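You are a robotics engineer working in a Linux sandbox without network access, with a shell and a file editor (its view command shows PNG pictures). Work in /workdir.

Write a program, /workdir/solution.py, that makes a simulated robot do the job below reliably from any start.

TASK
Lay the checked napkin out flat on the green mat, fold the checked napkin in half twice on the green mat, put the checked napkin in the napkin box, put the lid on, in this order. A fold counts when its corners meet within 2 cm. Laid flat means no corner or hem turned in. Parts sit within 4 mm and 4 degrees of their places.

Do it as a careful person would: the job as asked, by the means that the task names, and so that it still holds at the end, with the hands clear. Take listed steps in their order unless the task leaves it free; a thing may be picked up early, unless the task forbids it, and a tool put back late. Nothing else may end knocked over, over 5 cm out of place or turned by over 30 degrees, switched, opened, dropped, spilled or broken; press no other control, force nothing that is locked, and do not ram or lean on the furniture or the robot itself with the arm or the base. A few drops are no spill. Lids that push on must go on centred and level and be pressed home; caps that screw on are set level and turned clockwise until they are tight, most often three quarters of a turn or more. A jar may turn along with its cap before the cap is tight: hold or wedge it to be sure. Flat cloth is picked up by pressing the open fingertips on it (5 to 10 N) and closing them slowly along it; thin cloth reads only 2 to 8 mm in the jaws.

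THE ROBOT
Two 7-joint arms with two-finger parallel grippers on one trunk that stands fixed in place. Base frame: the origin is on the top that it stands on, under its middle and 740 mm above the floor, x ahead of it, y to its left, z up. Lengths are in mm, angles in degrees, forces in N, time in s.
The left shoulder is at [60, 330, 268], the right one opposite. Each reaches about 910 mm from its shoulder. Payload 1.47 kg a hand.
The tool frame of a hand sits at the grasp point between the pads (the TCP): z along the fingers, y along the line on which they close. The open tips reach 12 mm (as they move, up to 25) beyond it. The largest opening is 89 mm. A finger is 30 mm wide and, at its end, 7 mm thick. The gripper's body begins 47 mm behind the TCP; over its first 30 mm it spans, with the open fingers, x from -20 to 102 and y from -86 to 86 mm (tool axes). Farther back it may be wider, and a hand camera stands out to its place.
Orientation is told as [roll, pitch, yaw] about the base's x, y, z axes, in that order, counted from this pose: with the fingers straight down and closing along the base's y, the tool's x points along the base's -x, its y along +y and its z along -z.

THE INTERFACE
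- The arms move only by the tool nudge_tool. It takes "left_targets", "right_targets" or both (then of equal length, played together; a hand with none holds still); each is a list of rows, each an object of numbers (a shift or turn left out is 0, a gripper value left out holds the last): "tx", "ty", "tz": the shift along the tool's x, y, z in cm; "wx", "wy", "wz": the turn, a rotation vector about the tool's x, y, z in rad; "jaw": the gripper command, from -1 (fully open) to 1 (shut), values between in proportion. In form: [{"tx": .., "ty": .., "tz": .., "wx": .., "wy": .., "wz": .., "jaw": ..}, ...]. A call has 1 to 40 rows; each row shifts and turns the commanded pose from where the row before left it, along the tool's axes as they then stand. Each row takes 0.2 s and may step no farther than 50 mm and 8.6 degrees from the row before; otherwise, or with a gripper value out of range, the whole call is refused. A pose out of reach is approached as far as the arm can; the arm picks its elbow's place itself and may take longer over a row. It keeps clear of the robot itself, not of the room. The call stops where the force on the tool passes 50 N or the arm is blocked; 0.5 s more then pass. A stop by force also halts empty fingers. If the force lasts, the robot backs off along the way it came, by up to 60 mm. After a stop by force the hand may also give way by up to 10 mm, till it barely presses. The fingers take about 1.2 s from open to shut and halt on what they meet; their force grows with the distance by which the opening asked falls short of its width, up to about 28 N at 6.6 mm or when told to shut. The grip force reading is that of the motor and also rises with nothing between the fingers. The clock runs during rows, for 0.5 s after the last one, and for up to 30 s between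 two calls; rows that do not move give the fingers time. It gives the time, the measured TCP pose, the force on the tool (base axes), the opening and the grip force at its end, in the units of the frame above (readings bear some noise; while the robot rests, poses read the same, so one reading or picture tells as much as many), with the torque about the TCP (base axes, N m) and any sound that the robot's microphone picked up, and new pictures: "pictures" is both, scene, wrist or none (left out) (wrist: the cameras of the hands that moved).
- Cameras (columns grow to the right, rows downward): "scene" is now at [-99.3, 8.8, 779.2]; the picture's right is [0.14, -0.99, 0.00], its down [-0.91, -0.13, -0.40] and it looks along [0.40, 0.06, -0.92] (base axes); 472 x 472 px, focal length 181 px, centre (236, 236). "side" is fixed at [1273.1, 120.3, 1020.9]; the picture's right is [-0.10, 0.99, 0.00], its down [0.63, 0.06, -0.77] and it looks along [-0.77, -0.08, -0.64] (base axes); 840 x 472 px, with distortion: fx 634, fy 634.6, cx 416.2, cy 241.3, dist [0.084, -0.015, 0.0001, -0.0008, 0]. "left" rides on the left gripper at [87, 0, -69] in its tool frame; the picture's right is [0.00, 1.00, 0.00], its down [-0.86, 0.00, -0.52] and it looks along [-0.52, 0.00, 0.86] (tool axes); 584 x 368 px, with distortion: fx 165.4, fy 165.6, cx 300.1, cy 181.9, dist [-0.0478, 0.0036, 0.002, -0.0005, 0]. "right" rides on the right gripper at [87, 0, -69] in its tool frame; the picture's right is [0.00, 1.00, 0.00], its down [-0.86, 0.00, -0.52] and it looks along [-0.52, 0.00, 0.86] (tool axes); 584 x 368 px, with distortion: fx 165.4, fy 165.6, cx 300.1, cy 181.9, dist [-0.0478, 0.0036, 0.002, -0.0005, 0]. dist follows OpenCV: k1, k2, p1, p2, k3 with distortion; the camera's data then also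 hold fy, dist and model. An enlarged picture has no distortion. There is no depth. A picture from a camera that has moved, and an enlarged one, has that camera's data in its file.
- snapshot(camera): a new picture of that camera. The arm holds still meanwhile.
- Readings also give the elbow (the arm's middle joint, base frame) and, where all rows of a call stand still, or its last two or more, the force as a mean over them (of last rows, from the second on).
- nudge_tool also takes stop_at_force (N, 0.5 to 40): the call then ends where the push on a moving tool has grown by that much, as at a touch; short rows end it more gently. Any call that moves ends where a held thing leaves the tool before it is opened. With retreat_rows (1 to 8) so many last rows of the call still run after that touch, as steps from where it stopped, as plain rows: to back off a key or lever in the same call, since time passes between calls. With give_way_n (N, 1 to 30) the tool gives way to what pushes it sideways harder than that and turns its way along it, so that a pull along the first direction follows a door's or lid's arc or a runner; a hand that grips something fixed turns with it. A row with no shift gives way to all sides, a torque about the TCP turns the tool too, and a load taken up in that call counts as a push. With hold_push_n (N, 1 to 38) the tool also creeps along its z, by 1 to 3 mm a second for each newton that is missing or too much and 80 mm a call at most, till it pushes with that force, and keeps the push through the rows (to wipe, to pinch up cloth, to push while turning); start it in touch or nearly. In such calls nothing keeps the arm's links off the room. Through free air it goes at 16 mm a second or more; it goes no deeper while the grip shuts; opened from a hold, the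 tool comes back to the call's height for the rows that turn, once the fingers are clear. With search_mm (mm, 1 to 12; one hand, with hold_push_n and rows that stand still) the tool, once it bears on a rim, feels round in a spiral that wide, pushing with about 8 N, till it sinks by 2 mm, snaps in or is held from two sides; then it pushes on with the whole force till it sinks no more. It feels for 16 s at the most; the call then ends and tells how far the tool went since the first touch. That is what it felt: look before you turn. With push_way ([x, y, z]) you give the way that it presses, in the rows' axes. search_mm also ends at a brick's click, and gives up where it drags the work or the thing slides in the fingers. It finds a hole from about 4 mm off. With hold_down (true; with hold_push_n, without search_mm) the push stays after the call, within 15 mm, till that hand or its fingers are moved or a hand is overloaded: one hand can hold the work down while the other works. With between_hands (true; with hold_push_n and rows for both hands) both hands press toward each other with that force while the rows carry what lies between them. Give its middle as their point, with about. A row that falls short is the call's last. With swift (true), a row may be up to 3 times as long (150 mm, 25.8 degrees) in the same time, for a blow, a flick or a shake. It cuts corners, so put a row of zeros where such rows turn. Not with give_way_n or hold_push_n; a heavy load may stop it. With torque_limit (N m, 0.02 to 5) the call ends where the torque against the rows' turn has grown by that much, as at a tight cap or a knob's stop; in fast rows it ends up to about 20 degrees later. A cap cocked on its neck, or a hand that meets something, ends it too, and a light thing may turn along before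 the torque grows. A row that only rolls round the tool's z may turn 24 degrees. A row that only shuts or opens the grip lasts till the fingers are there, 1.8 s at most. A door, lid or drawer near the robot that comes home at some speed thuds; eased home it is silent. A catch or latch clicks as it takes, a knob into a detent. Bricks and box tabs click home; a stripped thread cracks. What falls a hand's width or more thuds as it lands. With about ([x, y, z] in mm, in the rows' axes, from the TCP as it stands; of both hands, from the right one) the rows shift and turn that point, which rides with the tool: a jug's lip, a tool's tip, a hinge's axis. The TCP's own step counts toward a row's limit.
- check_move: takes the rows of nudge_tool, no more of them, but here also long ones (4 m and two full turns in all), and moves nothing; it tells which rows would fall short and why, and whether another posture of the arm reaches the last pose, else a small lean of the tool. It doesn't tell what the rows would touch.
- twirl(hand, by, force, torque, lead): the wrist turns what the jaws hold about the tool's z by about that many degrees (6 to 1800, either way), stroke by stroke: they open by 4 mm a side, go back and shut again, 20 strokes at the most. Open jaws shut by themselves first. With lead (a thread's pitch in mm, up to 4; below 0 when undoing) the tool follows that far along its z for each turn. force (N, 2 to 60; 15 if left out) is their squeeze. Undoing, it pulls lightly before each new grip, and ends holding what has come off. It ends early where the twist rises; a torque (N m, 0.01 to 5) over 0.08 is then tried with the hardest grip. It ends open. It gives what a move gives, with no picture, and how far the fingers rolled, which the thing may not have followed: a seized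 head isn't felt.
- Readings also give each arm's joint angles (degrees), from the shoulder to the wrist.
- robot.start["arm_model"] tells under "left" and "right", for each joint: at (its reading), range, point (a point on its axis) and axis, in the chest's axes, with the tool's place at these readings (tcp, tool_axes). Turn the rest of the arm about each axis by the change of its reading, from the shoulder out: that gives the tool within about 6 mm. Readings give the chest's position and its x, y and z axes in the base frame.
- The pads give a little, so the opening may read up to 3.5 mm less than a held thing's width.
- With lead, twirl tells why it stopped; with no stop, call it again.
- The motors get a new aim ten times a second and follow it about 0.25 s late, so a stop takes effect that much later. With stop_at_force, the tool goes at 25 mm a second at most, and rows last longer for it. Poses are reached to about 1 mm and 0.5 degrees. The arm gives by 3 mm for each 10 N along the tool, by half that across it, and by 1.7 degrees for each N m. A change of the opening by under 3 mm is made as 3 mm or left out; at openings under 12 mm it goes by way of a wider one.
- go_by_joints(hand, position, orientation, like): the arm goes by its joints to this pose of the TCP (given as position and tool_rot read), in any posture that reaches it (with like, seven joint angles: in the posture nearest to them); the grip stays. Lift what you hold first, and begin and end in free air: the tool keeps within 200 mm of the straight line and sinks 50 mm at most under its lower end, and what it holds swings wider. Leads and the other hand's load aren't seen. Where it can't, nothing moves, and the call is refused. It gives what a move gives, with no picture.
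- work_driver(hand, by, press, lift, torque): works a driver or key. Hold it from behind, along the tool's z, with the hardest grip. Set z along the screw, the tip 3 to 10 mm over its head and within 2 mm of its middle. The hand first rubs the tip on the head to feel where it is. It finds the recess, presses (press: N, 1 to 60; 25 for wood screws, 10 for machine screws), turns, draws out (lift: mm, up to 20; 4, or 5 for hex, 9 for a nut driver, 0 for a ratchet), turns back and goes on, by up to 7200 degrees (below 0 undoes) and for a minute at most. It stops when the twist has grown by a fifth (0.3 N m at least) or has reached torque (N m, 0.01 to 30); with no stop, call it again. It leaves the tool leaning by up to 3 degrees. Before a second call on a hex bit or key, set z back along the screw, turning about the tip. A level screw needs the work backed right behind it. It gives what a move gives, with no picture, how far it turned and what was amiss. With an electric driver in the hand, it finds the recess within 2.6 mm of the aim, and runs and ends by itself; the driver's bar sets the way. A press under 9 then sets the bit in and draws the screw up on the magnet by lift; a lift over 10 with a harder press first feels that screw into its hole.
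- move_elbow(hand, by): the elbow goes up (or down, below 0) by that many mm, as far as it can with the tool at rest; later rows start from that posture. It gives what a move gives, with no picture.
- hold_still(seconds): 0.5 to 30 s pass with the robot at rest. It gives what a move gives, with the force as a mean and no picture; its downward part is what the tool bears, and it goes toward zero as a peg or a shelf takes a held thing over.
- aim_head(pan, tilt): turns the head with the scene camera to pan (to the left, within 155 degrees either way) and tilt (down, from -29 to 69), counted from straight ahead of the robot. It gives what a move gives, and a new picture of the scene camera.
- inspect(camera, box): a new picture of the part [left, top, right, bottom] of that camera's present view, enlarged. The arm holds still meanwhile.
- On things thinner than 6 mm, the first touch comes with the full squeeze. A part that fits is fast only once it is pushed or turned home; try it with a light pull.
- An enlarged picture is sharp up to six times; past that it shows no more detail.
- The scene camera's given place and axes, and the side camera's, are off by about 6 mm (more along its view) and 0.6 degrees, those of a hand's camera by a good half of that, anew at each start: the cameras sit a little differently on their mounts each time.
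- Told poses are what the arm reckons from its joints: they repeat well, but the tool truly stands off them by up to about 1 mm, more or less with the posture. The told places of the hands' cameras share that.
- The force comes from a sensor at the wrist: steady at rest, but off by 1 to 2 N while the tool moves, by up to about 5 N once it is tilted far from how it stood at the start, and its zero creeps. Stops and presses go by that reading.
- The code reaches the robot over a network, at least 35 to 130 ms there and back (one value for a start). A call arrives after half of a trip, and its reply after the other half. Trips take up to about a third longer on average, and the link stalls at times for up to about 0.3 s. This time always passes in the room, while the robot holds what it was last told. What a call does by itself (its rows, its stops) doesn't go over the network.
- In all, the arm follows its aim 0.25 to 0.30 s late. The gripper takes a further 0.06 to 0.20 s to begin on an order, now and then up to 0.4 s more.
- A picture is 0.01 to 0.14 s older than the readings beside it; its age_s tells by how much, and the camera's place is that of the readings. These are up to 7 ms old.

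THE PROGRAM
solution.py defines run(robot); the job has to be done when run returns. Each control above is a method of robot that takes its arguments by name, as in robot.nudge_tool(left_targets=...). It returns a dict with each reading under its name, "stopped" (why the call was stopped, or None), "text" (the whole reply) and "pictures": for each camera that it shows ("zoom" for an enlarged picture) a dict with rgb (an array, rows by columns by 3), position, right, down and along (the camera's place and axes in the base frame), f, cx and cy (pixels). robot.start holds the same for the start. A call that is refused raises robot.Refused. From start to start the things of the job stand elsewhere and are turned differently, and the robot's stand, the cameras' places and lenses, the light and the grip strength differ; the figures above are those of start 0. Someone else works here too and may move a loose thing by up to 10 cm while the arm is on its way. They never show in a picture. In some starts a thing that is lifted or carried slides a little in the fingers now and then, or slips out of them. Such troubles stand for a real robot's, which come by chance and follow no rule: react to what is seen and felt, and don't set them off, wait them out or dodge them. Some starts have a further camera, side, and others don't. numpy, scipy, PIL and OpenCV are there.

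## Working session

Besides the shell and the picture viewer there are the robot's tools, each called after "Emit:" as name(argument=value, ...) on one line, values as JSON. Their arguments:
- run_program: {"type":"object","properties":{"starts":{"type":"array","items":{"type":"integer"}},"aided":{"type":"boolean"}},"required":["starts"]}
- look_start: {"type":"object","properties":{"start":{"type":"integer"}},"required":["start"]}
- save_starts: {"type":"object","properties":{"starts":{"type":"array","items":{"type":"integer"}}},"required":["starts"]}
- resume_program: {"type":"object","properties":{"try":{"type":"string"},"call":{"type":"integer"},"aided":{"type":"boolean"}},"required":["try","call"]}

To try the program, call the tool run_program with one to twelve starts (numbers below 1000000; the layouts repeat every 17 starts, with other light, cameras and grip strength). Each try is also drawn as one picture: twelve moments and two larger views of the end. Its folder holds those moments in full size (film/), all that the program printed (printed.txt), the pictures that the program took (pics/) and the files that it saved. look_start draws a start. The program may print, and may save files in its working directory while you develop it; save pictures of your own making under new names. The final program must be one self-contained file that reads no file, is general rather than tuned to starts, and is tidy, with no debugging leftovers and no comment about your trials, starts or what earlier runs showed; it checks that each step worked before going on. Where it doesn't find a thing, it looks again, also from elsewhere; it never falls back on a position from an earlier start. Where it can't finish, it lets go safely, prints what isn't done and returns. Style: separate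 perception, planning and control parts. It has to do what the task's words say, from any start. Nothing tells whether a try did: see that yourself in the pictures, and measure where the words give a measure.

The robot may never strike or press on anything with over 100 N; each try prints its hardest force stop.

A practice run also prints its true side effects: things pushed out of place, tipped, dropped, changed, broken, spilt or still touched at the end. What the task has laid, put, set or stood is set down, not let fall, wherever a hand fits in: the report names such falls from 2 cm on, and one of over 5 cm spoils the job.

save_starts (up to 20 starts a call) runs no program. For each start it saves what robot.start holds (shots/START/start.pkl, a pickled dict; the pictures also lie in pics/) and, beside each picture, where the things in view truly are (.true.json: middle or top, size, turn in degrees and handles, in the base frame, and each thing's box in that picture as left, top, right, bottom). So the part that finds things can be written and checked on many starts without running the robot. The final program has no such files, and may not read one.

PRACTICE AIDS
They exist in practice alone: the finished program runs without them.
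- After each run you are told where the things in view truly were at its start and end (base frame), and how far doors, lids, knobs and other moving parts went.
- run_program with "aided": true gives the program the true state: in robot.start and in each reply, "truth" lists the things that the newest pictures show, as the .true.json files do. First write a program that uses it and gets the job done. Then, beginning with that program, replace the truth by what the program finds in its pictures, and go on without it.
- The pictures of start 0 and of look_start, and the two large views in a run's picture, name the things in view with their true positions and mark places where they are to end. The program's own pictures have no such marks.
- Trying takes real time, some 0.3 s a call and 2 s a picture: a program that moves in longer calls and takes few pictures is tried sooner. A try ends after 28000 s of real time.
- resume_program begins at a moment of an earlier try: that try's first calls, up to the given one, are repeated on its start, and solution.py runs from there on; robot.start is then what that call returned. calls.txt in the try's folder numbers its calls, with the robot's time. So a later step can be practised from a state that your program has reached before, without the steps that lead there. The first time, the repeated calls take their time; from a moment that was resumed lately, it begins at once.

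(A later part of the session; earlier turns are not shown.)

```bash
cd /workdir; cat src/c_plan.py
```

```text
# ======================================================================================
# Planning
# ======================================================================================
# A pose is [x, y, z, yaw, lean about x, lean about y] of a TCP. Its yaw is not wrapped, so
# that it also tells how far the wrist is wound. A stance is a dict of poses by hand.

TIP = 24.5             # how far nearly shut fingertips reach beyond the TCP
FREE_HEIGHT = 110.     # a TCP this high clears everything on the table
INSET = 17.            # from a side hem to the middle of a finger
DEEP, SHALLOW = 39., 15.    # from the held hem to the middle of a pinch
BITE = 32.             # from the crease of the folded napkin to the inner fingers that take it
SCOOP_LEAN = 2.5
NARROW_GAP = 121.      # the least distance between the hands when their cameras point outward
PACKED_RUN = 150.      # from the wall behind the packed napkin to the fingers on its crease
NEARLY_FLAT = 0.75     # the share of the napkin's area from which its four edges are taken to be in sight
REST = {'left': np.array([300., 480., 260., -180., 0., 0.]),
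        'right': np.array([300., -480., 260., -180., 0., 0.])}


def pose_at(xy, z, yaw, lean=(0., 0.)):
    return np.array([xy[0], xy[1], z, yaw, lean[0], lean[1]], float)


def finger_reach(opening):
    """How far the fingertips reach beyond the TCP; they swing on links."""
    return np.sqrt(53.4 ** 2 - (opening / 2 - 9) ** 2) - 27.9


def shifted(pose, xy=(0., 0.), z=0.):
    return pose + np.array([xy[0], xy[1], z, 0, 0, 0])


def raised(pose, z=FREE_HEIGHT):
    return shifted(pose, z=max(z - pose[2], 0))


def lifted(stance, z):
    return {hand: shifted(pose, z=z) for hand, pose in stance.items()}


def tool_axes(pose):
    turn = Rotation.from_rotvec([*pose[4:], 0], degrees=True) * Rotation.from_euler('z', pose[3], degrees=True)
    return turn.as_matrix() @ np.diag([-1., 1., -1.])


def easy_yaw(hand, xy):
    """The yaw at which the wrist is in the middle of its range."""
    return heading(np.asarray(xy[:2]) - SHOULDER[hand]) - 180


def yaws_closing_along(hand, xy, direction):
    yaw = easy_yaw(hand, xy)
    yaw += wrap(heading(direction) - 90 - yaw, 180)
    return [yaw, yaw - 180, yaw + 180]


def wrist_of(pose):
    return pose[:3] + 282 * np.array([np.radians(pose[5]), -np.radians(pose[4]), 1])


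def arm_slack(hand, pose):
    """How far a pose is from the arm's limits of reach and wrist turn; below zero beyond them."""
    reach = 720 - length(wrist_of(pose) - [*SHOULDER[hand], 268])
    from_base = length(pose[:2] - SHOULDER[hand]) - np.interp(pose[2], (100, 280), (200, 170))
    twist = 152 - abs(pose[3] - easy_yaw(hand, pose))
    return min(reach, from_base, twist, pose[0] - np.interp(pose[2], (100, 250), (140, 85)))


def forearm_points(hand, pose):
    shoulder, wrist = np.array([*SHOULDER[hand], 268]), wrist_of(pose)
    span, along = min(length(wrist - shoulder), 728), unit(wrist - shoulder)
    ahead = (298 ** 2 + span ** 2 - 431 ** 2) / (2 * span)
    elbow = shoulder + ahead * along + np.sqrt(max(298 ** 2 - ahead ** 2, 0)) * unit(UP - along[2] * along)
    return np.vstack([np.linspace(elbow, wrist, 10), np.linspace(wrist, pose[:3], 6)[1:-1]])


def hand_footprint(pose):
    return pose[:2] + turned(np.array([[45., 90.], [-125., 90.], [-125., -90.], [45., -90.]]), pose[3])


def pair_slack(stance):
    """How much room the two arms and hands leave each other."""
    left, right = (forearm_points(hand, stance[hand]) for hand in HANDS)
    arms = np.linalg.norm(left[:, None] - right, axis=-1).min() - 105
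    if length(stance['left'][:2] - stance['right'][:2]) > 400:
        return arms
    return min(arms, gap_between(*(hand_footprint(stance[hand]) for hand in HANDS)) - 10)


def slack(stances):
    """The least room along a list of stances."""
    least = np.inf
    for stance in stances:
        least = min([least] + [arm_slack(hand, pose) for hand, pose in stance.items()])
        if len(stance) == 2 and least >= 0:
            least = min(least, pair_slack(stance))
        if least < 0:
            break
    return least


def parted(stance):
    """A stance with the hands drawn away from each other."""
    apart = 70 * unit((stance['left'] - stance['right'])[:2])
    return {hand: hover_pose(hand, pose[:2] + sign * apart, pose[2], pose[3])
            for (hand, pose), sign in zip(stance.items(), (1, -1))}


def swing(start, end):
    """Stances that take each hand from one pose to another on an arc round its arm's base."""
    def polar(hand, pose):
        offset = pose[:2] - SHOULDER[hand]
        return np.array([length(offset), heading(offset), *pose[2:]])

    def between(share):
        mixed = {hand: (1 - share) * polar(hand, start[hand]) + share * polar(hand, end[hand]) for hand in HANDS}
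        return {hand: np.array([*SHOULDER[hand] + p[0] * way(p[1]), *p[2:]]) for hand, p in mixed.items()}

    rates = [100 * (between(a)[hand] - between(b)[hand]) for hand in HANDS for a, b in ((0, 0.01), (0.99, 1))]
    count = int(max(max(length(rate[:3]) / 48, length(rate[3:]) / 8.3) for rate in rates)) + 1
    return [between((k + 1) / count) for k in range(count)]


def plan_travel(now, goal):
    """Stances that take both hands through free air to a goal without meeting."""
    def path(stops):
        return [start] + [stance for a, b in zip([start] + stops, stops + [end]) for stance in swing(a, b)]

    def room(stances):
        return min(map(pair_slack, stances))

    start, end = ({hand: raised(stance[hand]) for hand in HANDS} for stance in (now, goal))
    detours = ([[]] + [[{**start, hand: end[hand]}] for hand in HANDS]
               + [[{**end, hand: REST[hand]}] for hand in HANDS] + [[REST]])
    routes = [before + detour + after for detour in detours
              for before in ([], [parted(start)]) for after in ([], [parted(end)])]
    enough = min(5, pair_slack(start) - 1, pair_slack(end) - 1)
    best = next((p for p in map(path, routes) if room(p) >= enough), None) or max(map(path, routes), key=room)
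    return best[:-1] + [end, goal][:1 + any(goal[hand][2] < FREE_HEIGHT for hand in HANDS)]


def work_centre(mat):
    """The place on the mat where both hands work best."""
    return np.clip([390., 0.], mat.centre - [45, 80], mat.centre + [45, 80])


def survey_pose(centre):
    return pose_at(centre - [70, 0], 370, -180, (0, -12))


def hover_pose(hand, xy, z, yaw=None):
    """A pose over a place, drawn toward or away from the arm's base as far as its reach needs."""
    offset = np.maximum(xy, [150, -np.inf]) - SHOULDER[hand]
    radius = np.clip(length(offset), 215, np.sqrt(712 ** 2 - (z + 14) ** 2))
    return pose_at(SHOULDER[hand] + radius * unit(offset), z, easy_yaw(hand, xy) if yaw is None else yaw)


# ----- box and lid --------------------------------------------------------------------

def base_footprints():
    return [shoulder + 75 * np.array([way(a) for a in range(0, 360, 30)]) for shoulder in SHOULDER.values()]


def plan_route(block, goal, obstacles, mat):
    """Places that lead a block to its goal past the obstacles, the goal last; None if there is no way."""
    obstacles = obstacles + base_footprints()
    allowed = [min(8, gap_between(block.corners(), o) - 2, gap_between(goal.corners(), o) - 2) for o in obstacles]
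    middle = (block.centre + goal.centre) / 2
    detours = [[]] + [[replace(block, centre=middle + [dx, dy], yaw=yaw)]
                      for dx, dy in sorted(itertools.product(range(-180, 181, 60), repeat=2), key=length)
                      for yaw in (goal.yaw, block.yaw) if mat.low[0] < middle[0] + dx < mat.high[0] - 60]
    for detour in detours:
        stops = [block, *detour, goal]
        places = [replace(block, centre=a.centre + share * (b.centre - a.centre), yaw=a.yaw + share * (b.yaw - a.yaw))
                  for a, b in zip(stops, stops[1:]) for share in np.linspace(0, 1, 9)[1:]]
        if all(gap_between(place.corners(), o) >= least for place in places for o, least in zip(obstacles, allowed)):
            return places
    return None


def riding_pose(pose, block, place):
    """Where a hand that holds a block goes when the block goes to another place."""
    turn = place.yaw - block.yaw
    return pose_at(place.centre + turned(pose[:2] - block.centre, turn), pose[2], pose[3] + turn)


def carried(block, grip, pose):
    """Where a block is once the hand that took it at `grip` has gone to `pose`."""
    turn = pose[3] - grip[3]
    return replace(block, centre=pose[:2] + turned(block.centre - grip[:2], turn), yaw=block.yaw + turn)


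def grips_on(name, block, hand):
    """The poses in which a hand can take the box by a wall or the lid by its bow."""
    for k in range(4):
        outward = way(block.yaw + 90 * k)
        xy = block.centre + (name == 'box') * outward * (BOX.side / 2 - 1.5)
        for yaw in yaws_closing_along(hand, xy, outward):
            yield pose_at(xy, 40 if name == 'box' else LID.top + 25, yaw)


def plan_carry(name, block, route, hand, cloth=None):
    """The poses of a hand that carries a block along a route, the grip first; None if it cannot."""
    def worth(poses):
        room = min(slack([{hand: pose} for pose in poses + [raised(poses[0]), raised(poses[-1])]]), 60)
        if cloth is not None and room > 0 and name == 'box':
            room *= np.clip(np.linalg.norm(cloth.outline - poses[0][:2], axis=1).min() / 60, 0.01, 1)
        return room

    best = max(([grip] + [riding_pose(grip, block, place) for place in route]
                for grip in grips_on(name, block, hand)), key=worth)
    return best if worth(best) > 0 else None


def parking_places(name, block, mat):
    """Places beside the work for the box or the lid, the nearest first."""
    side = 1 if name == 'box' else -1
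    y = work_centre(mat)[1] + side * 385
    y = max(y, block.centre[1]) if side > 0 else min(y, block.centre[1])
    places = [replace(block, centre=np.array([x, y]), yaw=block.yaw - wrap(block.yaw, 90))
              for x in np.arange(mat.high[0] - 100, mat.low[0] + 100, -25)]
    places = [p for p in places if min(gap_between(p.corners(), base) for base in base_footprints()) > 70]
    return sorted(places, key=lambda place: length(place.centre - block.centre))


def intruders(seen, known, mat):
    """Those of the blocks in sight that have come nearer to the work than they were."""
    def distance(block):
        return abs(block.centre[1] - work_centre(mat)[1])

    return {name: block for name, block in seen.items() if distance(block) < min(distance(known[name]), 385) - 35}


def plan_capping(lid, box, hand):
    """The grip on the lid and the place on the box that a hand can bring it to; None if it cannot."""
    def room(option):
        grip, seat = option
        end = riding_pose(grip, lid, seat)
        stances = [{hand: pose} for pose in (grip, raised(grip), end, raised(end, 150))]
        return min(slack(stances), 60) - 0.1 * abs(seat.yaw - lid.yaw)

    yaw = lid.yaw + wrap(box.yaw - lid.yaw, 90)
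    seats = [replace(lid, centre=box.centre, yaw=yaw + turn) for turn in (0, 90, -90)]
    best = max(itertools.product(grips_on('lid', lid, hand), seats), key=room)
    return best if room(best) > 5 else None


def plan_lid_route(lid, seat, box, mat):
    """Places that lead the lid to its seat, each with its height: low until it comes to the box."""
    places = [lid] + (plan_route(lid, seat, [], mat) or [seat])
    near = [gap_between(place.corners(), box.corners()) < 15 for place in places]
    return [(place, BOX.top + 7 if any(near[:k + 2]) else 8) for k, place in enumerate(places)]


def relay_place(lid, box, mat):
    """A place on the mat, clear of the box, where both hands reach the lid."""
    places = [replace(lid, centre=np.array([x, y], float), yaw=lid.yaw - wrap(lid.yaw, 90))
              for x in range(230, 480, 30) for y in range(-260, 0, 20)]
    places = [place for place in places if gap_between(place.corners(), box.corners()) > 30]
    return min(places, key=lambda place: length(place.centre - [max(330, mat.low[0] + 110), -60]))


# ----- holds on the napkin ------------------------------------------------------------

@dataclass
class Hold:
    """Places on the napkin, one for each hand that is to take it, and the way from them into the cloth.

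    Its kind is 'hem' for the very edge, 'loose' for two places farther in, 'tip' for one hand on a
    tip of the outline and 'heap' for one hand on the top of a heap.
    """
    kind: str
    places: list
    inward: np.ndarray
    depth: float = DEEP                 # how far they lie from the edge
    width: float = NAPKIN               # the most cloth that there can be along that edge
    closing: list = None                # the lines on which the fingers shut, if not the inward one


def edge_hold(a, b, toward, depth):
    along = unit(b - a)
    inward = normal_toward(along, toward - a)
    places = [a + INSET * along + depth * inward, b - INSET * along + depth * inward]
    return Hold('hem', places, inward, depth, length(b - a))


def edge_holds(cloth, depth):
    """The holds on the four edges of a napkin that lies square, in the order of `outer_square`."""
    corners = cloth_corners(cloth)
    return [edge_hold(a, b, corners.mean(0), depth) for a, b in zip(corners, np.roll(corners, -1, 0))]


def onto_cloth(cloth, place, line):
    """The nearest place where a pinch along a line has both fingers on the cloth."""
    for _, dx, dy in sorted((np.hypot(dx, dy), dx, dy) for dx in range(-48, 49, 4) for dy in range(-48, 49, 4)):
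        if cloth.covers([place + [dx, dy] + step * line for step in (-16, 0, 16)]).all():
            return place + [dx, dy]
    return place


def loose_hold(cloth, places, inward, depth=DEEP, width=NAPKIN):
    """A hold near the places whose pinches run with the checks, since the cloth hardly buckles aslant."""
    closing = [cloth.along_checks(place, inward) for place in places]
    places = [onto_cloth(cloth, place, line) for place, line in zip(places, closing)]
    if len(places) == 1:
        return Hold('tip', places, inward, depth, width, closing)
    return Hold('loose', places, normal_toward(places[1] - places[0], inward), depth, width, closing)


def reuse(hold, last):
    """From 1 for a hold on the edge that was let go last to -1 for one on the edge that trailed."""
    return 0 if last is None or len(last.hold.places) == 1 else float(-last.course @ hold.inward)


def square_holds(cloth, last):
    """Holds on the hems of a nearly flat napkin. A turned-in edge is left to hang, since a pinch would fix it."""
    short = shortfalls(cloth, outer_square(cloth))
    wear = 6 if last is not None and last.hold.kind == 'hem' else 25
    flaws = [(short[k] + short[k - 3] + 2 * max(NAPKIN - 4 - hold.width, 0) + wear * reuse(hold, last), hold)
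             for k, hold in enumerate(edge_holds(cloth, SHALLOW))]
    return [replace(hold, width=NAPKIN) for _, hold in sorted(flaws, key=lambda item: item[0])]


def hem_end(cloth, corner, sign):
    """Where the hem that leaves a corner, ahead or back along the outline, is lost from sight."""
    points = cloth.along_outline(corner.index, 0, sign * (NAPKIN + 40))
    end, lag = 25, 14
    while end < len(points) - 1:
        run = unit(points[end] - points[0])
        if (unit(points[end] - points[end - lag]) @ run < np.cos(np.radians(38))
                or length(points[end] - points[0]) > NAPKIN + 8):
            break
        end += 1
    run = unit(points[end - lag] - points[0])
    for k in range(50, end - 35, 20):
        if cloth.follows_checks(points[k] + 22 * sign * left_of(run), points[k + 10] - points[k - 10]) < 0.1:
            return points[k]
    return points[np.argmax((points[:end] - points[0]) @ run)]


def hem_holds(cloth, last):
    """Holds along a hem that runs out from a clear corner, the most promising first."""
    found = []
    for corner, sign in itertools.product([c for c in cloth.corners if c.clear], (1, -1)):
        end = hem_end(cloth, corner, sign)
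        other = min(cloth.corners, key=lambda c: length(c.place - end))
        end, quality = (other.place, other.quality) if length(other.place - end) < 20 else (end, 0)
        reach = length(end - corner.place)
        whole = other.clear and quality > 0 and reach > NAPKIN - 22
        if reach > 0.62 * NAPKIN and cloth.share > 0.33:
            hold = replace(edge_hold(corner.place, end, cloth.centre, SHALLOW), width=NAPKIN)
            if not whole or cloth.share < 0.62:
                hold = loose_hold(cloth, [p + (DEEP - SHALLOW) * hold.inward for p in hold.places], hold.inward)
            found.append((2 * reach / NAPKIN + corner.quality + quality + whole - reuse(hold, last), hold))
    return [hold for _, hold in sorted(found, key=lambda item: -item[0])]


def pair_holds(cloth):
    """Holds on two clear corners that are near enough to each other to share a hem."""
    pairs = itertools.combinations([corner for corner in cloth.corners if corner.clear], 2)
    return [loose_hold(cloth, [corner.place + 30 * corner.inward for corner in (a, b)],
                       normal_toward(b.place - a.place, a.inward + b.inward), depth=21)
            for a, b in sorted(pairs, key=lambda pair: -pair[0].quality - pair[1].quality)
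            if 120 < length(a.place - b.place) < NAPKIN + 10]


def far_ends(cloth):
    points = cloth.outline[::2]
    apart = np.linalg.norm(points[:, None] - points, axis=-1)
    return points[list(np.unravel_index(apart.argmax(), apart.shape))]


def diagonal_holds(cloth):
    """Holds on both ends of a napkin that is drawn out along its diagonal; they lay it as a triangle."""
    a, b = far_ends(cloth)
    along = unit(b - a)
    return [loose_hold(cloth, [a + 40 * along, b - 40 * along], side * normal_toward(along, cloth.centre - a),
                       width=min(length(b - a) + 44, 414)) for side in (1, -1) if length(b - a) > 1.1 * NAPKIN]


def triangle_holds(cloth, depth):
    """Holds on one end of a triangle and on its apex, far enough in to catch the top layer alone."""
    ends = far_ends(cloth)
    heights = np.abs((cloth.outline - ends[0]) @ left_of(unit(ends[1] - ends[0])))
    if length(ends[1] - ends[0]) < 1.1 * NAPKIN or heights.max() < 135 or not 0.36 < cloth.share < 0.7:
        return []
    apex = cloth.outline[heights.argmax()]
    if cloth.share * NAPKIN ** 2 > 0.78 * heights.max() * length(ends[1] - ends[0]):
        return []
    inside = apex + depth * (unit(ends[0] - apex) + unit(ends[1] - apex))
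    edges = [edge_hold(apex, end, cloth.centre, DEEP) for end in sorted(ends, key=lambda e: -length(e - apex))]
    return [loose_hold(cloth, [inside, edge.places[1]], edge.inward) for edge in edges]


def tip_holds(cloth, clear, last):
    """Holds for one hand on the clear corners, or on the other tips of the outline; those that trailed first."""
    def promise(corner):
        trailed = last is not None and (corner.place - cloth.centre) @ last.course < 0
        return corner.quality + length(corner.place - cloth.centre) / 150 + 0.5 * trailed

    tips = sorted((corner for corner in cloth.corners if corner.clear == clear), key=promise, reverse=True)
    ways = [tip.inward if clear else unit(tip.inward + unit(cloth.centre - tip.place)) for tip in tips]
    return [loose_hold(cloth, [tip.place + (29 if clear else 36) * inward], inward) for tip, inward in zip(tips, ways)]


def is_free(places, blocks):
    """Whether fingers that come down on the places keep clear of the box's walls and of the lid."""
    def outside(block):
        return np.abs(turned(places - block.centre, -block.yaw)).max(-1) - block.side / 2

    return (np.abs(outside(blocks['box'])) > 38) & (outside(blocks['lid']) > 38)


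def heap_hold(cloth, blocks):
    depth = cv2.distanceTransform(cloth.mask.astype(np.uint8), cv2.DIST_L2, 5) * is_free(cloth.top.xy, blocks)
    place = cloth.top.xy[np.unravel_index(depth.argmax(), depth.shape)]
    return Hold('heap', [place], cloth.along_checks(place, way(90)))


def unfolding_holds(cloth, blocks, history):
    """The holds worth trying on a napkin that is not yet flat, the best first, given the lays so far."""
    last = history[-1] if history else None
    kinds = [lay.hold.kind for lay in history]
    tries = len(list(itertools.takewhile('loose'.__eq__, reversed(kinds))))
    holds = square_holds(cloth, last) if cloth.share > NEARLY_FLAT else []
    if kinds[-1:] in (['tip'], ['heap']):
        holds += pair_holds(cloth) + diagonal_holds(cloth) + hem_holds(cloth, last)
    elif tries < 5:
        holds += triangle_holds(cloth, 38 + 12 * min(tries, 3)) + hem_holds(cloth, last)
    heap, tips = [heap_hold(cloth, blocks)], tip_holds(cloth, False, last)
    holds += tip_holds(cloth, True, last) + (tips + heap if history else heap + tips)
    return [hold for hold in holds if is_free(np.array(hold.places), blocks).all()]


def halving_hold(cloth, a, b, inward):
    """The hold on both ends of a line along which the napkin is to be folded."""
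    along, inset = unit(b - a), min(INSET, (length(b - a) - NARROW_GAP) / 2)
    places = [cloth.between_stripes(place, left_of(along)) for place in (a + inset * along, b - inset * along)]
    return Hold('middle', places, normal_toward(places[1] - places[0], inward), 0, length(b - a))


def halving_holds(cloth):
    """The holds on the two lines that halve the napkin, each for either half to come out on top."""
    corners = cloth_corners(cloth)
    middles = (corners + np.roll(corners, -1, 0)) / 2
    return [halving_hold(cloth, middles[k - 1], middles[k - 3], corners.mean(0) - middles[k]) for k in range(4)]


# ----- moves with the napkin ----------------------------------------------------------

@dataclass
class Grasp:
    """Which hand takes which place of a hold, and at what yaw."""
    hold: Hold
    yaws: dict

    @property
    def middle(self):
        return np.mean(self.hold.places, 0)

    @property
    def gap(self):
        return length(self.hold.places[0] - self.hold.places[-1])

    @property
    def start(self):
        return self.stance(self.middle, 0)

    def stance(self, middle, height, turn=0., gap=None):
        """The stance with the fingertips at a height and the hold's middle over a place."""
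        scale = gap / self.gap if gap else 1
        return {hand: pose_at(middle + scale * turned(place - self.middle, turn), height + TIP, yaw + turn)
                for (hand, yaw), place in zip(self.yaws.items(), self.hold.places)}

    def pinning(self, opening):
        """The stance in which the inner fingers stand on the places and the outer ones are a little lower."""
        lean = left_of(-SCOOP_LEAN * self.hold.inward)
        height = finger_reach(opening) - TIP - opening / 2 * np.radians(SCOOP_LEAN)
        stance = self.stance(self.middle - self.hold.inward * opening / 2, height)
        return {hand: pose_at(pose, pose[2], pose[3], lean) for hand, pose in stance.items()}

    def lift(self, middle, height, turn):
        """Stances that lift the napkin and bring it, turned, over another place."""
        return [self.stance(self.middle + share * (middle - self.middle), 70 + share ** .6 * (height - 70), share * turn)
                for share in np.linspace(0, 1, 7)]


def grasps_for(hold):
    """Every way to put hands on a hold."""
    closing = hold.closing or [hold.inward] * len(hold.places)
    for hands in itertools.permutations(HANDS, len(hold.places)):
        for yaws in itertools.product(*map(yaws_closing_along, hands, hold.places, closing)):
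            grasp = Grasp(hold, dict(zip(hands, yaws)))
            if slack([grasp.start, lifted(grasp.start, FREE_HEIGHT)]) >= 0:
                yield grasp


@dataclass
class Lay:
    """How the hands lay the napkin down: turned by `turn`, along `course`, counted from `origin`."""
    grasp: Grasp
    turn: float
    course: np.ndarray
    origin: np.ndarray
    profile: list

    @property
    def hold(self):
        return self.grasp.hold

    def stances(self, gap=None):
        return [self.grasp.stance(self.origin + run * self.course, height, self.turn, gap)
                for run, height in self.profile]

    def lift(self):
        run, height = self.profile[0]
        return self.grasp.lift(self.origin + run * self.course, height, self.turn)


def feasible(options, stances_of):
    """Of lays with their costs, those that the arms have room for: the cheapest for each grasp and course."""
    given = set()
    for _, lay in sorted(options, key=lambda option: option[0]):
        key = (id(lay.grasp), *lay.course)
        if key not in given and slack(stances_of(lay)) > 3 and slack(lay.lift()) >= 0:
            given.add(key)
            yield lay


def plan_hang(hold, mat):
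    """Lifts a hold high with one hand and trails the cloth out across the mat."""
    profile = [(-450, 425), (-435, 385), (-350, 330), (-200, 190), (-50, 45), (0, 12)]
    options = []
    for grasp, side, dx in itertools.product(grasps_for(hold), (1, -1), (0, 40, -40)):
        course = way(90 * side)
        origin = np.clip(work_centre(mat) + [dx, 0] + 200 * course, mat.low + 50, mat.high - 50)
        turn = wrap(heading(-course) - heading(hold.inward))
        options.append((abs(dx) + 0.1 * abs(turn) + 30 * (side < 0), Lay(grasp, turn, course, origin, profile)))
    return feasible(options, Lay.stances)


def plan_spread(hold, mat):
    """Lifts a hold with both hands and lays the napkin out by trailing it; the origin is where they let go."""
    diagonal = hold.width > NAPKIN
    drop = (260 if diagonal else NAPKIN) - hold.depth
    ending = ([(-65, 30), (-30, 5), (-25, 3)] if hold.kind == 'hem' else [(-35, 42), (8, hold.depth - 4), (-10, 7)])
    middles = [np.clip(work_centre(mat) + shift, mat.centre - [55, 115], mat.centre + [55, 115])
               for shift in ((0, 0), (-50, 0), (50, 30), (-50, -60), (0, 60), (50, 90))]
    options = []
    for grasp, course, spare in itertools.product(grasps_for(hold), (180, 0, 90, -90), (65, 25, -15)):
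        turn = wrap(course + 180 - heading(hold.inward))
        travel = drop + spare + 10
        profile = [(-travel, drop + 17), (12 - travel, drop - 13), (-0.55 * travel, 0.56 * drop)] + ending
        for rank, middle in enumerate(middles):
            lay = Lay(grasp, turn, way(course), middle + (NAPKIN / 2 - hold.depth) * way(course), profile)
            cost = 0.2 * abs(turn) + (150 if diagonal else 25) * abs(way(course)[1]) + 3 * rank - spare
            options.append((cost, lay))
    return feasible(options, lambda lay: lay.stances(hold.width - 2 * INSET))


def plan_unfolding(holds, mat):
    for hold in holds:
        yield from itertools.islice((plan_spread if len(hold.places) == 2 else plan_hang)(hold, mat), 2)


def facing(xy):
    """The heading across which two hands stand side by side over a place with their wrists wound alike."""
    return (easy_yaw('left', xy + [0, 60]) + easy_yaw('right', xy - [0, 60])) / 2 + 180


def plan_fold(holds, mat, blocks, courses):
    """Lifts the napkin by a halving line and trails both halves down; the origin is where the crease comes to lie."""
    profile = [(-235, 178), (-228, 140), (-190, 110), (-120, 65), (-55, 25), (-20, 8), (-14, 4)]
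    best = np.clip([410., 0.], mat.low + 100, mat.high - 100)
    options = []
    for rank, hold in enumerate(holds):
        outline = np.array([[1, 1], [1, -1], [-1, -1], [-1, 1]]) * [NAPKIN / 4, hold.width / 2]
        for grasp, shift, course in itertools.product(
                grasps_for(hold), itertools.product((0, -25, 25, -50, -85), (0, -35, 35, -70)), courses):
            middle = best + shift
            course += facing(middle)
            lay = Lay(grasp, wrap(course + 180 - heading(hold.inward)), way(course), middle + NAPKIN / 4 * way(course), profile)
            trail = middle + turned(outline * [1.5, 1] - [NAPKIN / 8, 0], course)
            if (mat.margin(middle + turned(outline, course)) > 15
                    and min(gap_between(trail, block.corners()) for block in blocks.values()) > 15):
                options.append((10 * rank + 0.3 * length(shift) + 0.1 * abs(lay.turn), lay))
    return feasible(options, Lay.stances)


def first_folds(cloth, mat, blocks):
    return plan_fold(halving_holds(cloth), mat, blocks, (90, -90))


def second_folds(cloth, toward_crease, mat, blocks):
    """The lays across the first fold; the first place of their holds is the one at its crease."""
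    holds = sorted(halving_holds(cloth), key=lambda hold: hold.width)[:2]
    holds = [replace(hold, places=sorted(hold.places, key=lambda place: -place @ toward_crease)) for hold in holds]
    return plan_fold(holds, mat, blocks, (0, 180))


def plan_packing(cloth, toward_crease, box):
    """Lifts the folded napkin by its crease and draws it over a wall into the box; the origin is that wall."""
    crease = min(edge_holds(cloth, BITE), key=lambda hold: hold.inward @ toward_crease)
    profile = [(-30, 190), (-25, 150), (40, 125), (80, 98), (100, 55), (118, 24), (PACKED_RUN, 13)]
    options = []
    for grasp, k in itertools.product(grasps_for(replace(crease, places=[np.mean(crease.places, 0)])), range(4)):
        course = way(box.yaw + 90 * k)
        turn = wrap(heading(-course) - heading(crease.inward))
        lay = Lay(grasp, turn, course, box.centre - BOX_INSIDE / 2 * course, profile)
        options.append((abs(turn) - min(slack(lay.stances()), 40), lay))
    return feasible(options, Lay.stances)
```

```bash
cd /workdir; cat src/a_base.py src/b_see.py
```

```text
"""Lays a napkin out flat, folds it twice, puts it in its box and puts the lid on.

The file has five parts: geometry, perception, planning, control and the job itself.
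Lengths are in mm, angles in degrees, forces in N; places are in the robot's base frame.
"""
import itertools
from dataclasses import dataclass, field, replace

import cv2
import numpy as np
from scipy.optimize import least_squares
from scipy.spatial.transform import Rotation

HANDS = ('left', 'right')
SHOULDER = {'left': np.array([60., 330.]), 'right': np.array([60., -330.])}
UP = np.array([0., 0., 1.])


class Setback(Exception):
    """A step did not work out; it may be tried again after a new look."""


class GiveUp(Exception):
    """The job cannot be finished."""


# ======================================================================================
# Geometry
# ======================================================================================

def length(v):
    return float(np.linalg.norm(v))


def unit(v):
    return np.asarray(v, float) / max(length(v), 1e-9)


def heading(v):
    return float(np.degrees(np.arctan2(v[1], v[0])))


def way(angle):
    return np.array([np.cos(np.radians(angle)), np.sin(np.radians(angle))])


def left_of(v):
    return np.array([-v[1], v[0]])


def wrap(angle, period=360):
    return (angle + period / 2) % period - period / 2


def turned(v, angle):
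    c, s = way(angle)
    return np.asarray(v) @ np.array([[c, s], [-s, c]])


def normal_toward(along, toward):
    """The unit normal of a direction, on the side that `toward` points to."""
    normal = left_of(unit(along))
    return normal if normal @ toward >= 0 else -normal


def at_height(xy, z):
    xy = np.asarray(xy, float)
    return np.concatenate([xy, np.full(xy.shape[:-1] + (1,), float(z))], -1)


def distance_to_segment(points, a, b):
    share = np.clip((points - a) @ (b - a) / max((b - a) @ (b - a), 1e-9), 0, 1)
    return np.linalg.norm(points - a - np.multiply.outer(share, b - a), axis=-1)


def fit_line(points):
    """A point on the line through the points, its way from first to last, and the scatter."""
    middle = points.mean(0)
    along = np.linalg.svd(points - middle, full_matrices=False)[2][0]
    along = along if along @ (points[-1] - points[0]) >= 0 else -along
    return middle, along, float(np.std((points - middle) @ left_of(along)))


def crossing(point_a, way_a, point_b, way_b):
    steps = np.linalg.lstsq(np.stack([way_a, -way_b], 1), point_b - point_a, rcond=None)[0]
    return point_a + steps[0] * way_a


def gap_between(a, b):
    """How far two convex polygons are apart at least; below zero where they overlap."""
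    normals = [left_of(unit(q - p)) for shape in (a, b) for p, q in zip(shape, np.roll(shape, 1, 0))]
    return max(max((a @ n).min() - (b @ n).max(), (b @ n).min() - (a @ n).max()) for n in normals)


@dataclass
class Block:
    """An upright square block: the box, or the lid without its bow."""
    centre: np.ndarray
    yaw: float
    side: float
    top: float
    foot: float = 0.

    def corners(self):
        return self.centre + np.array([way(self.yaw + 45 + 90 * k) for k in range(4)]) * self.side / 2 ** .5

    def vertices(self):
        return np.vstack([at_height(self.corners(), self.foot), at_height(self.corners(), self.top)])


# ======================================================================================
# Perception
# ======================================================================================

NAPKIN = 308.
STRIPE = 19.4          # the napkin's middle lines run between two of its stripes
BOX = Block(np.zeros(2), 0., side=202., top=40.)
LID = Block(np.zeros(2), 0., side=212., top=24.)
BOX_INSIDE = 196.


class View:
    """A picture with its camera; `mount` corrects the camera's place and turn in its own axes."""

    def __init__(self, picture, mount=np.zeros(6)):
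        axes = np.array([picture[name] for name in ('right', 'down', 'along')], float)
        self.picture = picture
        self.origin = np.asarray(picture['position'], float) + mount[:3] @ axes
        self.axes = Rotation.from_rotvec(mount[3:], degrees=True).as_matrix() @ axes

    def project(self, points):
        lens = self.picture
        x, y, z = np.moveaxis((np.asarray(points, float) - self.origin) @ self.axes.T, -1, 0)
        z = np.where(z > 0.35 * np.hypot(x, y), z, np.nan)
        x, y = x / z, y / z
        k1, k2, p1, p2, k3 = lens.get('dist', np.zeros(5))
        r = x * x + y * y
        gain = 1 + k1 * r + k2 * r ** 2 + k3 * r ** 3
        u = x * gain + 2 * p1 * x * y + p2 * (r + 2 * x * x)
        v = y * gain + p1 * (r + 2 * y * y) + 2 * p2 * x * y
        return np.stack([lens['f'] * u + lens['cx'], lens.get('fy', lens['f']) * v + lens['cy']], -1)

    def colours(self, pixels):
        """The colours at a grid of pixels; black outside the picture."""
        pixels = np.nan_to_num(pixels, nan=-9).astype(np.float32) - 0.5
        return cv2.remap(self.picture['rgb'].astype(np.float32), pixels[..., 0], pixels[..., 1],
                         cv2.INTER_LINEAR)


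class TopView:
    """A picture mapped onto a level plane; rows run along x and columns along y."""

    def __init__(self, view, low, high, z=0., step=1.):
        self.low, self.step = np.asarray(low, float), step
        self.xy = np.stack(np.meshgrid(np.arange(low[0], high[0], step), np.arange(low[1], high[1], step),
                                       indexing='ij'), -1)
        self.rgb = view.colours(view.project(at_height(self.xy, z)))
        self.seen = self.rgb.sum(-1) > 0

    def places(self, contour):
        return self.low + contour.reshape(-1, 2)[:, ::-1] * self.step

    def inside(self, polygon):
        pixels = np.round((polygon - self.low)[:, ::-1] / self.step).astype(np.int32)
        return cv2.fillPoly(np.zeros(self.seen.shape, np.uint8), [pixels], 1) > 0

    def read(self, layer, places):
        index = np.round((places - self.low) / self.step).astype(int)
        index = np.clip(index, 0, np.array(layer.shape[:2]) - 1)
        return layer[index[..., 0], index[..., 1]]


def greenness(rgb):
    return (rgb[..., 1] - rgb[..., 0]) / (rgb.sum(-1) + 20)


def blueness(rgb):
    return (rgb[..., 2] - np.maximum(rgb[..., 0], rgb[..., 1])) / (rgb.sum(-1) + 20)


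def warmth(rgb):
    return (rgb[..., 0] - rgb[..., 2]) / (rgb.sum(-1) + 20)


def is_blue(rgb):
    return (blueness(rgb) > -0.005) & (warmth(rgb) < -0.06)


def is_green(rgb):
    return (greenness(rgb) > 0.05) & (blueness(rgb) < -0.015)


def tidy(mask, operation, size):
    kernel = cv2.getStructuringElement(cv2.MORPH_ELLIPSE, (size, size))
    return cv2.morphologyEx(mask.astype(np.uint8), operation, kernel) > 0


def largest_contour(mask):
    contours = cv2.findContours(mask.astype(np.uint8), cv2.RETR_EXTERNAL, cv2.CHAIN_APPROX_NONE)[0]
    return max(contours, key=cv2.contourArea, default=None)


# ----- mat, box and lid ---------------------------------------------------------------

TABLE_LOW, TABLE_HIGH = (-30, -780), (840, 780)


@dataclass
class Mat:
    low: np.ndarray
    high: np.ndarray

    @property
    def centre(self):
        return (self.low + self.high) / 2

    def margin(self, points):
        """How far the outermost of the points lies inside the mat."""
        return float(min((points - self.low).min(), (self.high - points).min()))


def find_mat(view):
    top = TopView(view, TABLE_LOW, TABLE_HIGH, step=3.)
    green = tidy(is_green(cv2.GaussianBlur(top.rgb, (0, 0), 1)), cv2.MORPH_OPEN, 3)
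    contour = largest_contour(tidy(green, cv2.MORPH_DILATE, 31))
    if contour is None:
        return None
    places = top.xy[green & top.inside(top.places(contour))]
    mat = Mat(np.percentile(places, 0.2, 0) - top.step, np.percentile(places, 99.8, 0) + top.step)
    return mat if min(mat.high - mat.low) > 380 else None


def find_blocks(view):
    """The rough places of the box and the lid, by name, as far as the view shows them."""
    top = TopView(view, TABLE_LOW, TABLE_HIGH, z=LID.top + 6, step=4.)
    blue = is_blue(top.rgb).astype(np.float32)
    best, best_yaw = np.zeros_like(blue), np.zeros_like(blue)
    grid = np.stack(np.meshgrid(*[np.arange(-46, 47) * top.step] * 2, indexing='ij'), -1)
    for yaw in range(0, 90, 3):
        out = np.abs(turned(grid, -yaw)).max(-1)
        rim, around = (out > 84) & (out < 105), (out > 109) & (out < 128)
        pattern = (rim / rim.sum() - 0.5 * around / around.sum()).astype(np.float32)
        match = cv2.filter2D(blue, -1, pattern, borderType=cv2.BORDER_CONSTANT)
        best_yaw[match > best] = yaw
        best = np.maximum(best, match)
    found = {}
    for _ in range(2):
        peak = np.unravel_index(best.argmax(), best.shape)
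        if best[peak] < 0.42:
            break
        centre, yaw = top.xy[peak], float(best_yaw[peak])
        name = 'lid' if has_ribbon(top, centre, yaw) else 'box'
        found.setdefault(name, replace(LID if name == 'lid' else BOX, centre=centre, yaw=yaw))
        best[np.linalg.norm(top.xy - centre, axis=-1) < 190] = 0
    return found


def has_ribbon(top, centre, yaw):
    """Whether a bright cross runs over a blue square."""
    blue = is_blue(top.rgb)
    bright = ~blue & ~is_green(top.rgb) & (top.rgb.sum(-1) > 120)
    runs, offsets = np.arange(30, 80, 4)[:, None, None], np.arange(-28, 29, 4)[None, :, None]
    arms = fields = 0
    for along in (way(yaw + 90 * k) for k in range(4)):
        arms += top.read(bright, centre + runs * along + offsets * left_of(along)).any(1).mean() > 0.7
        fields += top.read(blue, centre + (48 + offsets / 3) * (along + left_of(along))).mean() > 0.7
    return arms >= 3 and fields >= 2


def block_edges(view, block, reach):
    """Where the outline of a blue block runs in a picture, within `reach` mm of where it is expected.

    Gives, for each find, the two vertices and the share between them, the pixel and its normal.
    """
    vertices = block.vertices()
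    foot = view.origin[:2]
    shadow = foot + (vertices[:, :2] - foot) * (view.origin[2] / (view.origin[2] - vertices[:, 2:]))
    hull = cv2.convexHull(shadow.astype(np.float32), returnPoints=False)[:, 0]
    finds = []
    for a, b in zip(hull, np.roll(hull, -1)):
        if a % 4 == b % 4:
            continue
        shares = np.linspace(0.06, 0.94, 30)
        points = vertices[a] + shares[:, None] * (vertices[b] - vertices[a])
        outward = at_height(normal_toward((vertices[b] - vertices[a])[:2], points[15, :2] - block.centre), 0)
        pixels = view.project(points)
        tangent = view.project(points + unit(vertices[b] - vertices[a])) - pixels
        outer = view.project(points + outward) - pixels
        for share, pixel, along, out in zip(shares, pixels, tangent, outer):
            if np.isfinite([pixel, along, out]).all():
                normal = normal_toward(along, out)
                shift = blue_step(view, pixel, normal, max(reach * (out @ normal), 2.))
                if shift is not None:
                    finds.append((a, b, share, *(pixel + shift * normal), *normal))
    return np.array(finds).reshape(-1, 7)


def blue_step(view, pixel, normal, reach):
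    """How many pixels along a normal blue gives way to another colour, or None."""
    steps = np.arange(-reach - 3, reach + 3.01, 0.25)
    rgb = view.colours((pixel + steps[:, None] * normal)[None])[0]
    blue, lit = is_blue(rgb), rgb.sum(-1) > 45
    ends = [i for i in range(10, len(steps) - 11)
            if blue[i - 6:i + 1].all() and not blue[i + 1:i + 9].any() and lit[i + 10]]
    if not ends:
        return None
    i = min(ends, key=lambda k: abs(steps[k]))
    span = rgb[i - 9:i + 10]
    inner, outer = span[:2].mean(0), span[-2:].mean(0)
    mix = (span - inner) @ (outer - inner) / max((outer - inner) @ (outer - inner), 1.)
    return steps[i + 9] + 0.125 - 0.25 * np.clip(mix, 0, 1).sum()


def edge_misfit(view, block, finds):
    vertices = block.vertices()
    a, b = vertices[finds[:, 0].astype(int)], vertices[finds[:, 1].astype(int)]
    pixels = view.project(a + finds[:, 2:3] * (b - a))
    return np.nan_to_num(((pixels - finds[:, 3:5]) * finds[:, 5:7]).sum(1), nan=200.)


def fit_block(pictures, block, mount, calibrate=False, reaches=(30, 12, 5, 3)):
    """Fits a block to its outline in the pictures, and with `calibrate` the camera's mount too.

    Gives the block and the mount, or None where too little of the outline agrees.
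    """
    def unpack(x):
        fitted = replace(block, centre=block.centre + x[:2], yaw=block.yaw + x[2], side=block.side + x[3])
        return fitted, mount + x[4:] if calibrate else mount

    def misfit(x):
        fitted, corrected = unpack(x)
        parts = [edge_misfit(View(p, corrected), fitted, f) for p, f in zip(pictures, finds)]
        return np.concatenate(parts + [x[3:] * prior])

    prior = np.array([1.] + ([0.15] * 3 + [1.5] * 3) * calibrate)
    x = np.zeros(3 + len(prior))
    for reach in reaches:
        fitted, corrected = unpack(x)
        finds = [block_edges(View(p, corrected), fitted, reach) for p in pictures]
        if sum(map(len, finds)) < 30:
            return None
        x = least_squares(misfit, x, loss='soft_l1' if reach > 10 else 'cauchy', f_scale=0.5).x
    agreeing = np.vstack(finds)[np.abs(misfit(x)[:-len(prior)]) < 1.5]
    sides = np.bincount(agreeing[:, 0].astype(int) % 4, minlength=4)
    return unpack(x) if np.sort(sides)[1] >= 6 else None


def clutter(view, polygon, ignored):
    """The share of a patch of the table, outside an ignored one, on which something is seen to stand."""
    top = TopView(view, polygon.min(0), polygon.max(0), step=5.)
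    patch = top.inside(polygon) & ~top.inside(ignored) & (top.rgb.sum(-1) > 200)
    bare = tidy((warmth(top.rgb) > 0.05) | is_green(top.rgb), cv2.MORPH_CLOSE, 3)
    return float((patch & ~bare).sum() / top.inside(polygon).sum())


# ----- napkin -------------------------------------------------------------------------

OUTLINE_STEP = 2.


@dataclass
class Corner:
    """A tip of the cloth's outline; `quality` tells how much it looks like a corner of the napkin."""
    place: np.ndarray
    index: int
    back: np.ndarray
    ahead: np.ndarray
    angle: float
    quality: float

    @property
    def inward(self):
        return unit(self.back + self.ahead)

    @property
    def clear(self):
        return self.quality > 0.4


@dataclass
class Cloth:
    """The napkin from above; its outline runs anticlockwise."""
    top: TopView
    mask: np.ndarray
    outline: np.ndarray
    weave: np.ndarray
    corners: list = field(default_factory=list)

    @property
    def share(self):
        """How much of the flat napkin's area it covers."""
        return float(self.mask.sum() * self.top.step ** 2) / NAPKIN ** 2

    @property
    def centre(self):
        return self.top.xy[self.mask].mean(0)

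    def along_outline(self, index, start, stop):
        """The outline from `start` to `stop` mm after the point `index`; before it where negative."""
        steps = np.arange(start, stop + np.sign(stop - start), np.sign(stop - start) * OUTLINE_STEP)
        return self.outline[(index + np.round(steps / OUTLINE_STEP).astype(int)) % len(self.outline)]

    def covers(self, places):
        return self.top.read(self.mask, np.asarray(places))

    def run_to_edge(self, starts, direction):
        """How far lines from the starts mostly run before they leave the cloth."""
        steps = np.arange(0, 130, 0.5)
        on_cloth = self.covers(starts[:, None] + steps[:, None] * direction) & (steps < steps[-1])
        return float(np.median(steps[on_cloth.argmin(1)]))

    def corner_near(self, place, inward_a, inward_b, leeway=20):
        """Where the two edges meet that leave a corner near a place roughly along the given ways."""
        for depth, nearest in ((leeway + 10, leeway), (25, 10), (25, 8)):
            offsets = np.arange(nearest, nearest + 27, 3)[:, None]
            for along, across in ((inward_a, inward_b), (inward_b, inward_a)):
                place = place + (depth - self.run_to_edge(place + depth * along + offsets * across, -along)) * along
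        return place

    def weave_at(self, place, radius=30):
        near = self.weave[np.linalg.norm(self.top.xy - place, axis=-1) < radius]
        return near.sum() / (np.abs(near).sum() + 1e-6)

    def follows_checks(self, place, along):
        """From 1 where the checks round a place run with a direction to -1 where they run aslant."""
        return float((self.weave_at(place) * np.exp(-4j * np.radians(heading(along)))).real)

    def along_checks(self, place, along):
        """The run of the checks round a place that is nearest to a direction."""
        return turned(along, wrap(np.angle(self.weave_at(place), deg=True) / 4 - heading(along), 90))

    def between_stripes(self, place, across):
        """The nearest place in a direction where one stripe of the checks ends and the next begins."""
        steps, offsets = np.arange(-38, 39), np.arange(-9, 10)
        patch = self.top.read(self.top.rgb, place + steps[:, None, None] * across + offsets[:, None] * left_of(across))
        shade, window = greenness(patch).mean(1), np.hanning(len(steps))
        wave = (window * (shade - np.average(shade, weights=window))) @ np.exp(1j * np.pi * steps / STRIPE)
        return place + wrap((np.angle(wave) / np.pi + 0.5) * STRIPE, STRIPE) * across


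def cloth_mask(top, mat):
    """Where the napkin is: told from the mat by its colour, and from the wood by its pale checks."""
    rgb = cv2.GaussianBlur(top.rgb, (0, 0), 0.8)
    depth = np.minimum((top.xy - mat.low).min(-1), (mat.high - top.xy).min(-1))
    green = is_green(rgb) & (depth > 0)
    if not green.any():
        return np.zeros_like(green)
    limit = 0.3 * np.median(greenness(rgb)[green])
    not_mat = (greenness(rgb) < limit) & (warmth(rgb) > -0.02) & (rgb.sum(-1) > 60)
    mask = not_mat & (depth > 6)
    wood = (depth < -12) & (warmth(rgb) > 0.1)
    if wood.any():
        pale = not_mat & (depth <= 6) & (warmth(rgb) < 0.55 * np.median(warmth(rgb)[wood]))
        pale = tidy(pale, cv2.MORPH_OPEN, 9)
        mask |= tidy(mask | pale, cv2.MORPH_CLOSE, 35) & not_mat & (depth <= 6)
    for shoulder in SHOULDER.values():
        mask &= np.linalg.norm(top.xy - shoulder, axis=-1) > 95
    return tidy(tidy(mask, cv2.MORPH_OPEN, 5), cv2.MORPH_CLOSE, 5)


def find_cloth(view, mat, z=1., window=None):
    top = TopView(view, *(window or (mat.low - 30, mat.high + 30)), z)
    contour = largest_contour(cloth_mask(top, mat))
    if contour is None or cv2.contourArea(contour) < 2500:
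        return None
    mask = cv2.drawContours(np.zeros(top.seen.shape, np.uint8), [contour], -1, 1, -1) > 0
    cloth = Cloth(top, mask, even_outline(top.places(contour)), weave_of(top, mask))
    cloth.corners = find_corners(cloth)
    return cloth


def even_outline(points):
    if np.sum(points[:, 0] * np.roll(points[:, 1], -1) - points[:, 1] * np.roll(points[:, 0], -1)) < 0:
        points = points[::-1]
    points = sum(np.roll(points, k, 0) for k in range(-2, 3)) / 5
    run = np.concatenate([[0], np.cumsum(np.linalg.norm(np.diff(points, axis=0), axis=1))])
    steps = np.arange(0, run[-1], OUTLINE_STEP)
    return np.stack([np.interp(steps, run, points[:, k]) for k in range(2)], 1)


def weave_of(top, mask):
    """The run of the checks at each place: a complex number with four times their heading."""
    shade = cv2.GaussianBlur(np.log(top.rgb[..., 1:].sum(-1) + 20), (0, 0), 1.5)
    slope = cv2.Sobel(shade, cv2.CV_32F, 0, 1) + 1j * cv2.Sobel(shade, cv2.CV_32F, 1, 0)
    inner = tidy(mask, cv2.MORPH_ERODE, 11)
    strength = np.minimum(np.abs(slope), np.percentile(np.abs(slope)[mask], 85)) ** 2
    return inner * strength * np.exp(4j * np.angle(slope))


def find_corners(cloth):
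    outline, span = cloth.outline, int(26 / OUTLINE_STEP)
    back, ahead = np.roll(outline, span, 0) - outline, np.roll(outline, -span, 0) - outline
    angles = np.degrees(np.arctan2(back[:, 1], back[:, 0]) - np.arctan2(ahead[:, 1], ahead[:, 0])) % 360
    sharpest = np.min([np.roll(angles, k) for k in range(-span, span + 1)], 0)
    corners = []
    for index in np.flatnonzero((angles == sharpest) & (angles < 145)):
        (a, way_a, rough_a), (b, way_b, rough_b) = (
            fit_line(cloth.along_outline(index, sign * 6, sign * 42)) for sign in (-1, 1))
        angle = (heading(way_a) - heading(way_b)) % 360
        place = crossing(a, way_a, b, way_b)
        blunt = length(place - outline[index])
        checks = cloth.follows_checks(outline[index] + 32 * unit(way_a + way_b),
                                      turned(unit(way_a + way_b), 45))
        quality = (np.exp(-((angle - 90) / 24) ** 2 - (max(rough_a, rough_b) / 2.5) ** 2 - (blunt / 10) ** 2)
                   * np.clip(0.4 + checks, 0, 1))
        corners.append(Corner(place if blunt < 5 else outline[index], index, way_a, way_b, angle, quality))
    return corners


def outer_square(cloth):
    """The corners, anticlockwise, of the four straight lines that the outline mostly runs along."""
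    rough = cv2.boxPoints(cv2.minAreaRect(cloth.outline.astype(np.float32))).astype(float)
    if left_of(rough[1] - rough[0]) @ (rough[2] - rough[1]) < 0:
        rough = rough[::-1]
    sides = list(zip(rough, np.roll(rough, -1, 0)))
    nearest = np.argmin([distance_to_segment(cloth.outline, a, b) for a, b in sides], 0)
    lines = []
    for k, (a, b) in enumerate(sides):
        points = cloth.outline[nearest == k]
        if len(points) < 10:
            return rough
        line = cv2.fitLine(points.astype(np.float32), cv2.DIST_HUBER, 0, 0.01, 0.01)[:, 0].astype(float)
        lines.append((line[2:], line[:2]))
    return np.array([crossing(*lines[k - 1], *lines[k]) for k in range(4)])


def cloth_corners(cloth):
    """The corners of a napkin that lies square, in the order of `outer_square`."""
    rough = outer_square(cloth)
    return np.array([cloth.corner_near(p, unit(rough[k - 1] - p), unit(rough[k - 3] - p)) for k, p in enumerate(rough)])


def side_lengths(corners):
    return np.linalg.norm(np.roll(corners, -1, 0) - corners, axis=1)


def straying(cloth, corners):
    """How far the outline strays from a quadrangle."""
    to_sides = [distance_to_segment(cloth.outline, a, b) for a, b in zip(corners, np.roll(corners, -1, 0))]
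    return float(np.min(to_sides, 0).max())


def shortfalls(cloth, corners):
    """How far short the outline falls of each corner of a quadrangle."""
    return np.linalg.norm(cloth.outline[:, None] - corners, axis=-1).min(0)


def unevenness(cloth):
    """By how much the outline misses that of the flat napkin; zero or less with no corner or hem turned in."""
    corners = outer_square(cloth)
    skew = abs(length(corners[0] - corners[2]) - length(corners[1] - corners[3]))
    DEV.note('flat?', side_lengths(corners), 'stray', straying(cloth, corners), 'short', shortfalls(cloth, corners), 'skew', skew, 'share', round(cloth.share, 2).__repr__())
    return max(NAPKIN - 7 - side_lengths(corners).min(), straying(cloth, corners) - 8,
               shortfalls(cloth, corners).max() - 10, (skew - 25) / 3)


def is_folded(cloth, times):
    """Whether the outline is that of the napkin folded in half once or twice, with its edges meeting."""
    corners = outer_square(cloth)
    DEV.note('FOLD', times, side_lengths(corners), straying(cloth, corners), shortfalls(cloth, corners))
    excess = np.sort(side_lengths(corners)) - NAPKIN / np.array([2, 2, times, times])
    return -16 < excess.min() and excess.max() < 24 and excess.mean() < 14 and straying(cloth, corners) < 15


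def lies_in_box(view, box):
    """Whether the twice folded napkin lies on the floor of the box, seen from above."""
    top = TopView(view, box.centre - 150, box.centre + 150, box.top)
    warm = top.inside(replace(box, side=BOX_INSIDE + 2).corners()) & (warmth(top.rgb) > -0.02)
    contour = largest_contour(tidy(warm, cv2.MORPH_OPEN, 7))
    if contour is None:
        return False
    outline = turned(top.places(contour) - box.centre, -box.yaw).astype(np.float32)
    scale = (view.origin[2] - 8) / (view.origin[2] - box.top)
    size = scale * np.array(cv2.minAreaRect(outline)[1])
    filled = scale ** 2 * cv2.contourArea(outline) / max(size.prod(), 1)
    DEV.note('PACK', size, round(filled, 2).__repr__(), np.abs(outline).max())
    return np.abs(outline).max() < BOX_INSIDE / 2 - 1 and size.min() > 135 and size.max() < 184 and filled > 0.8
```

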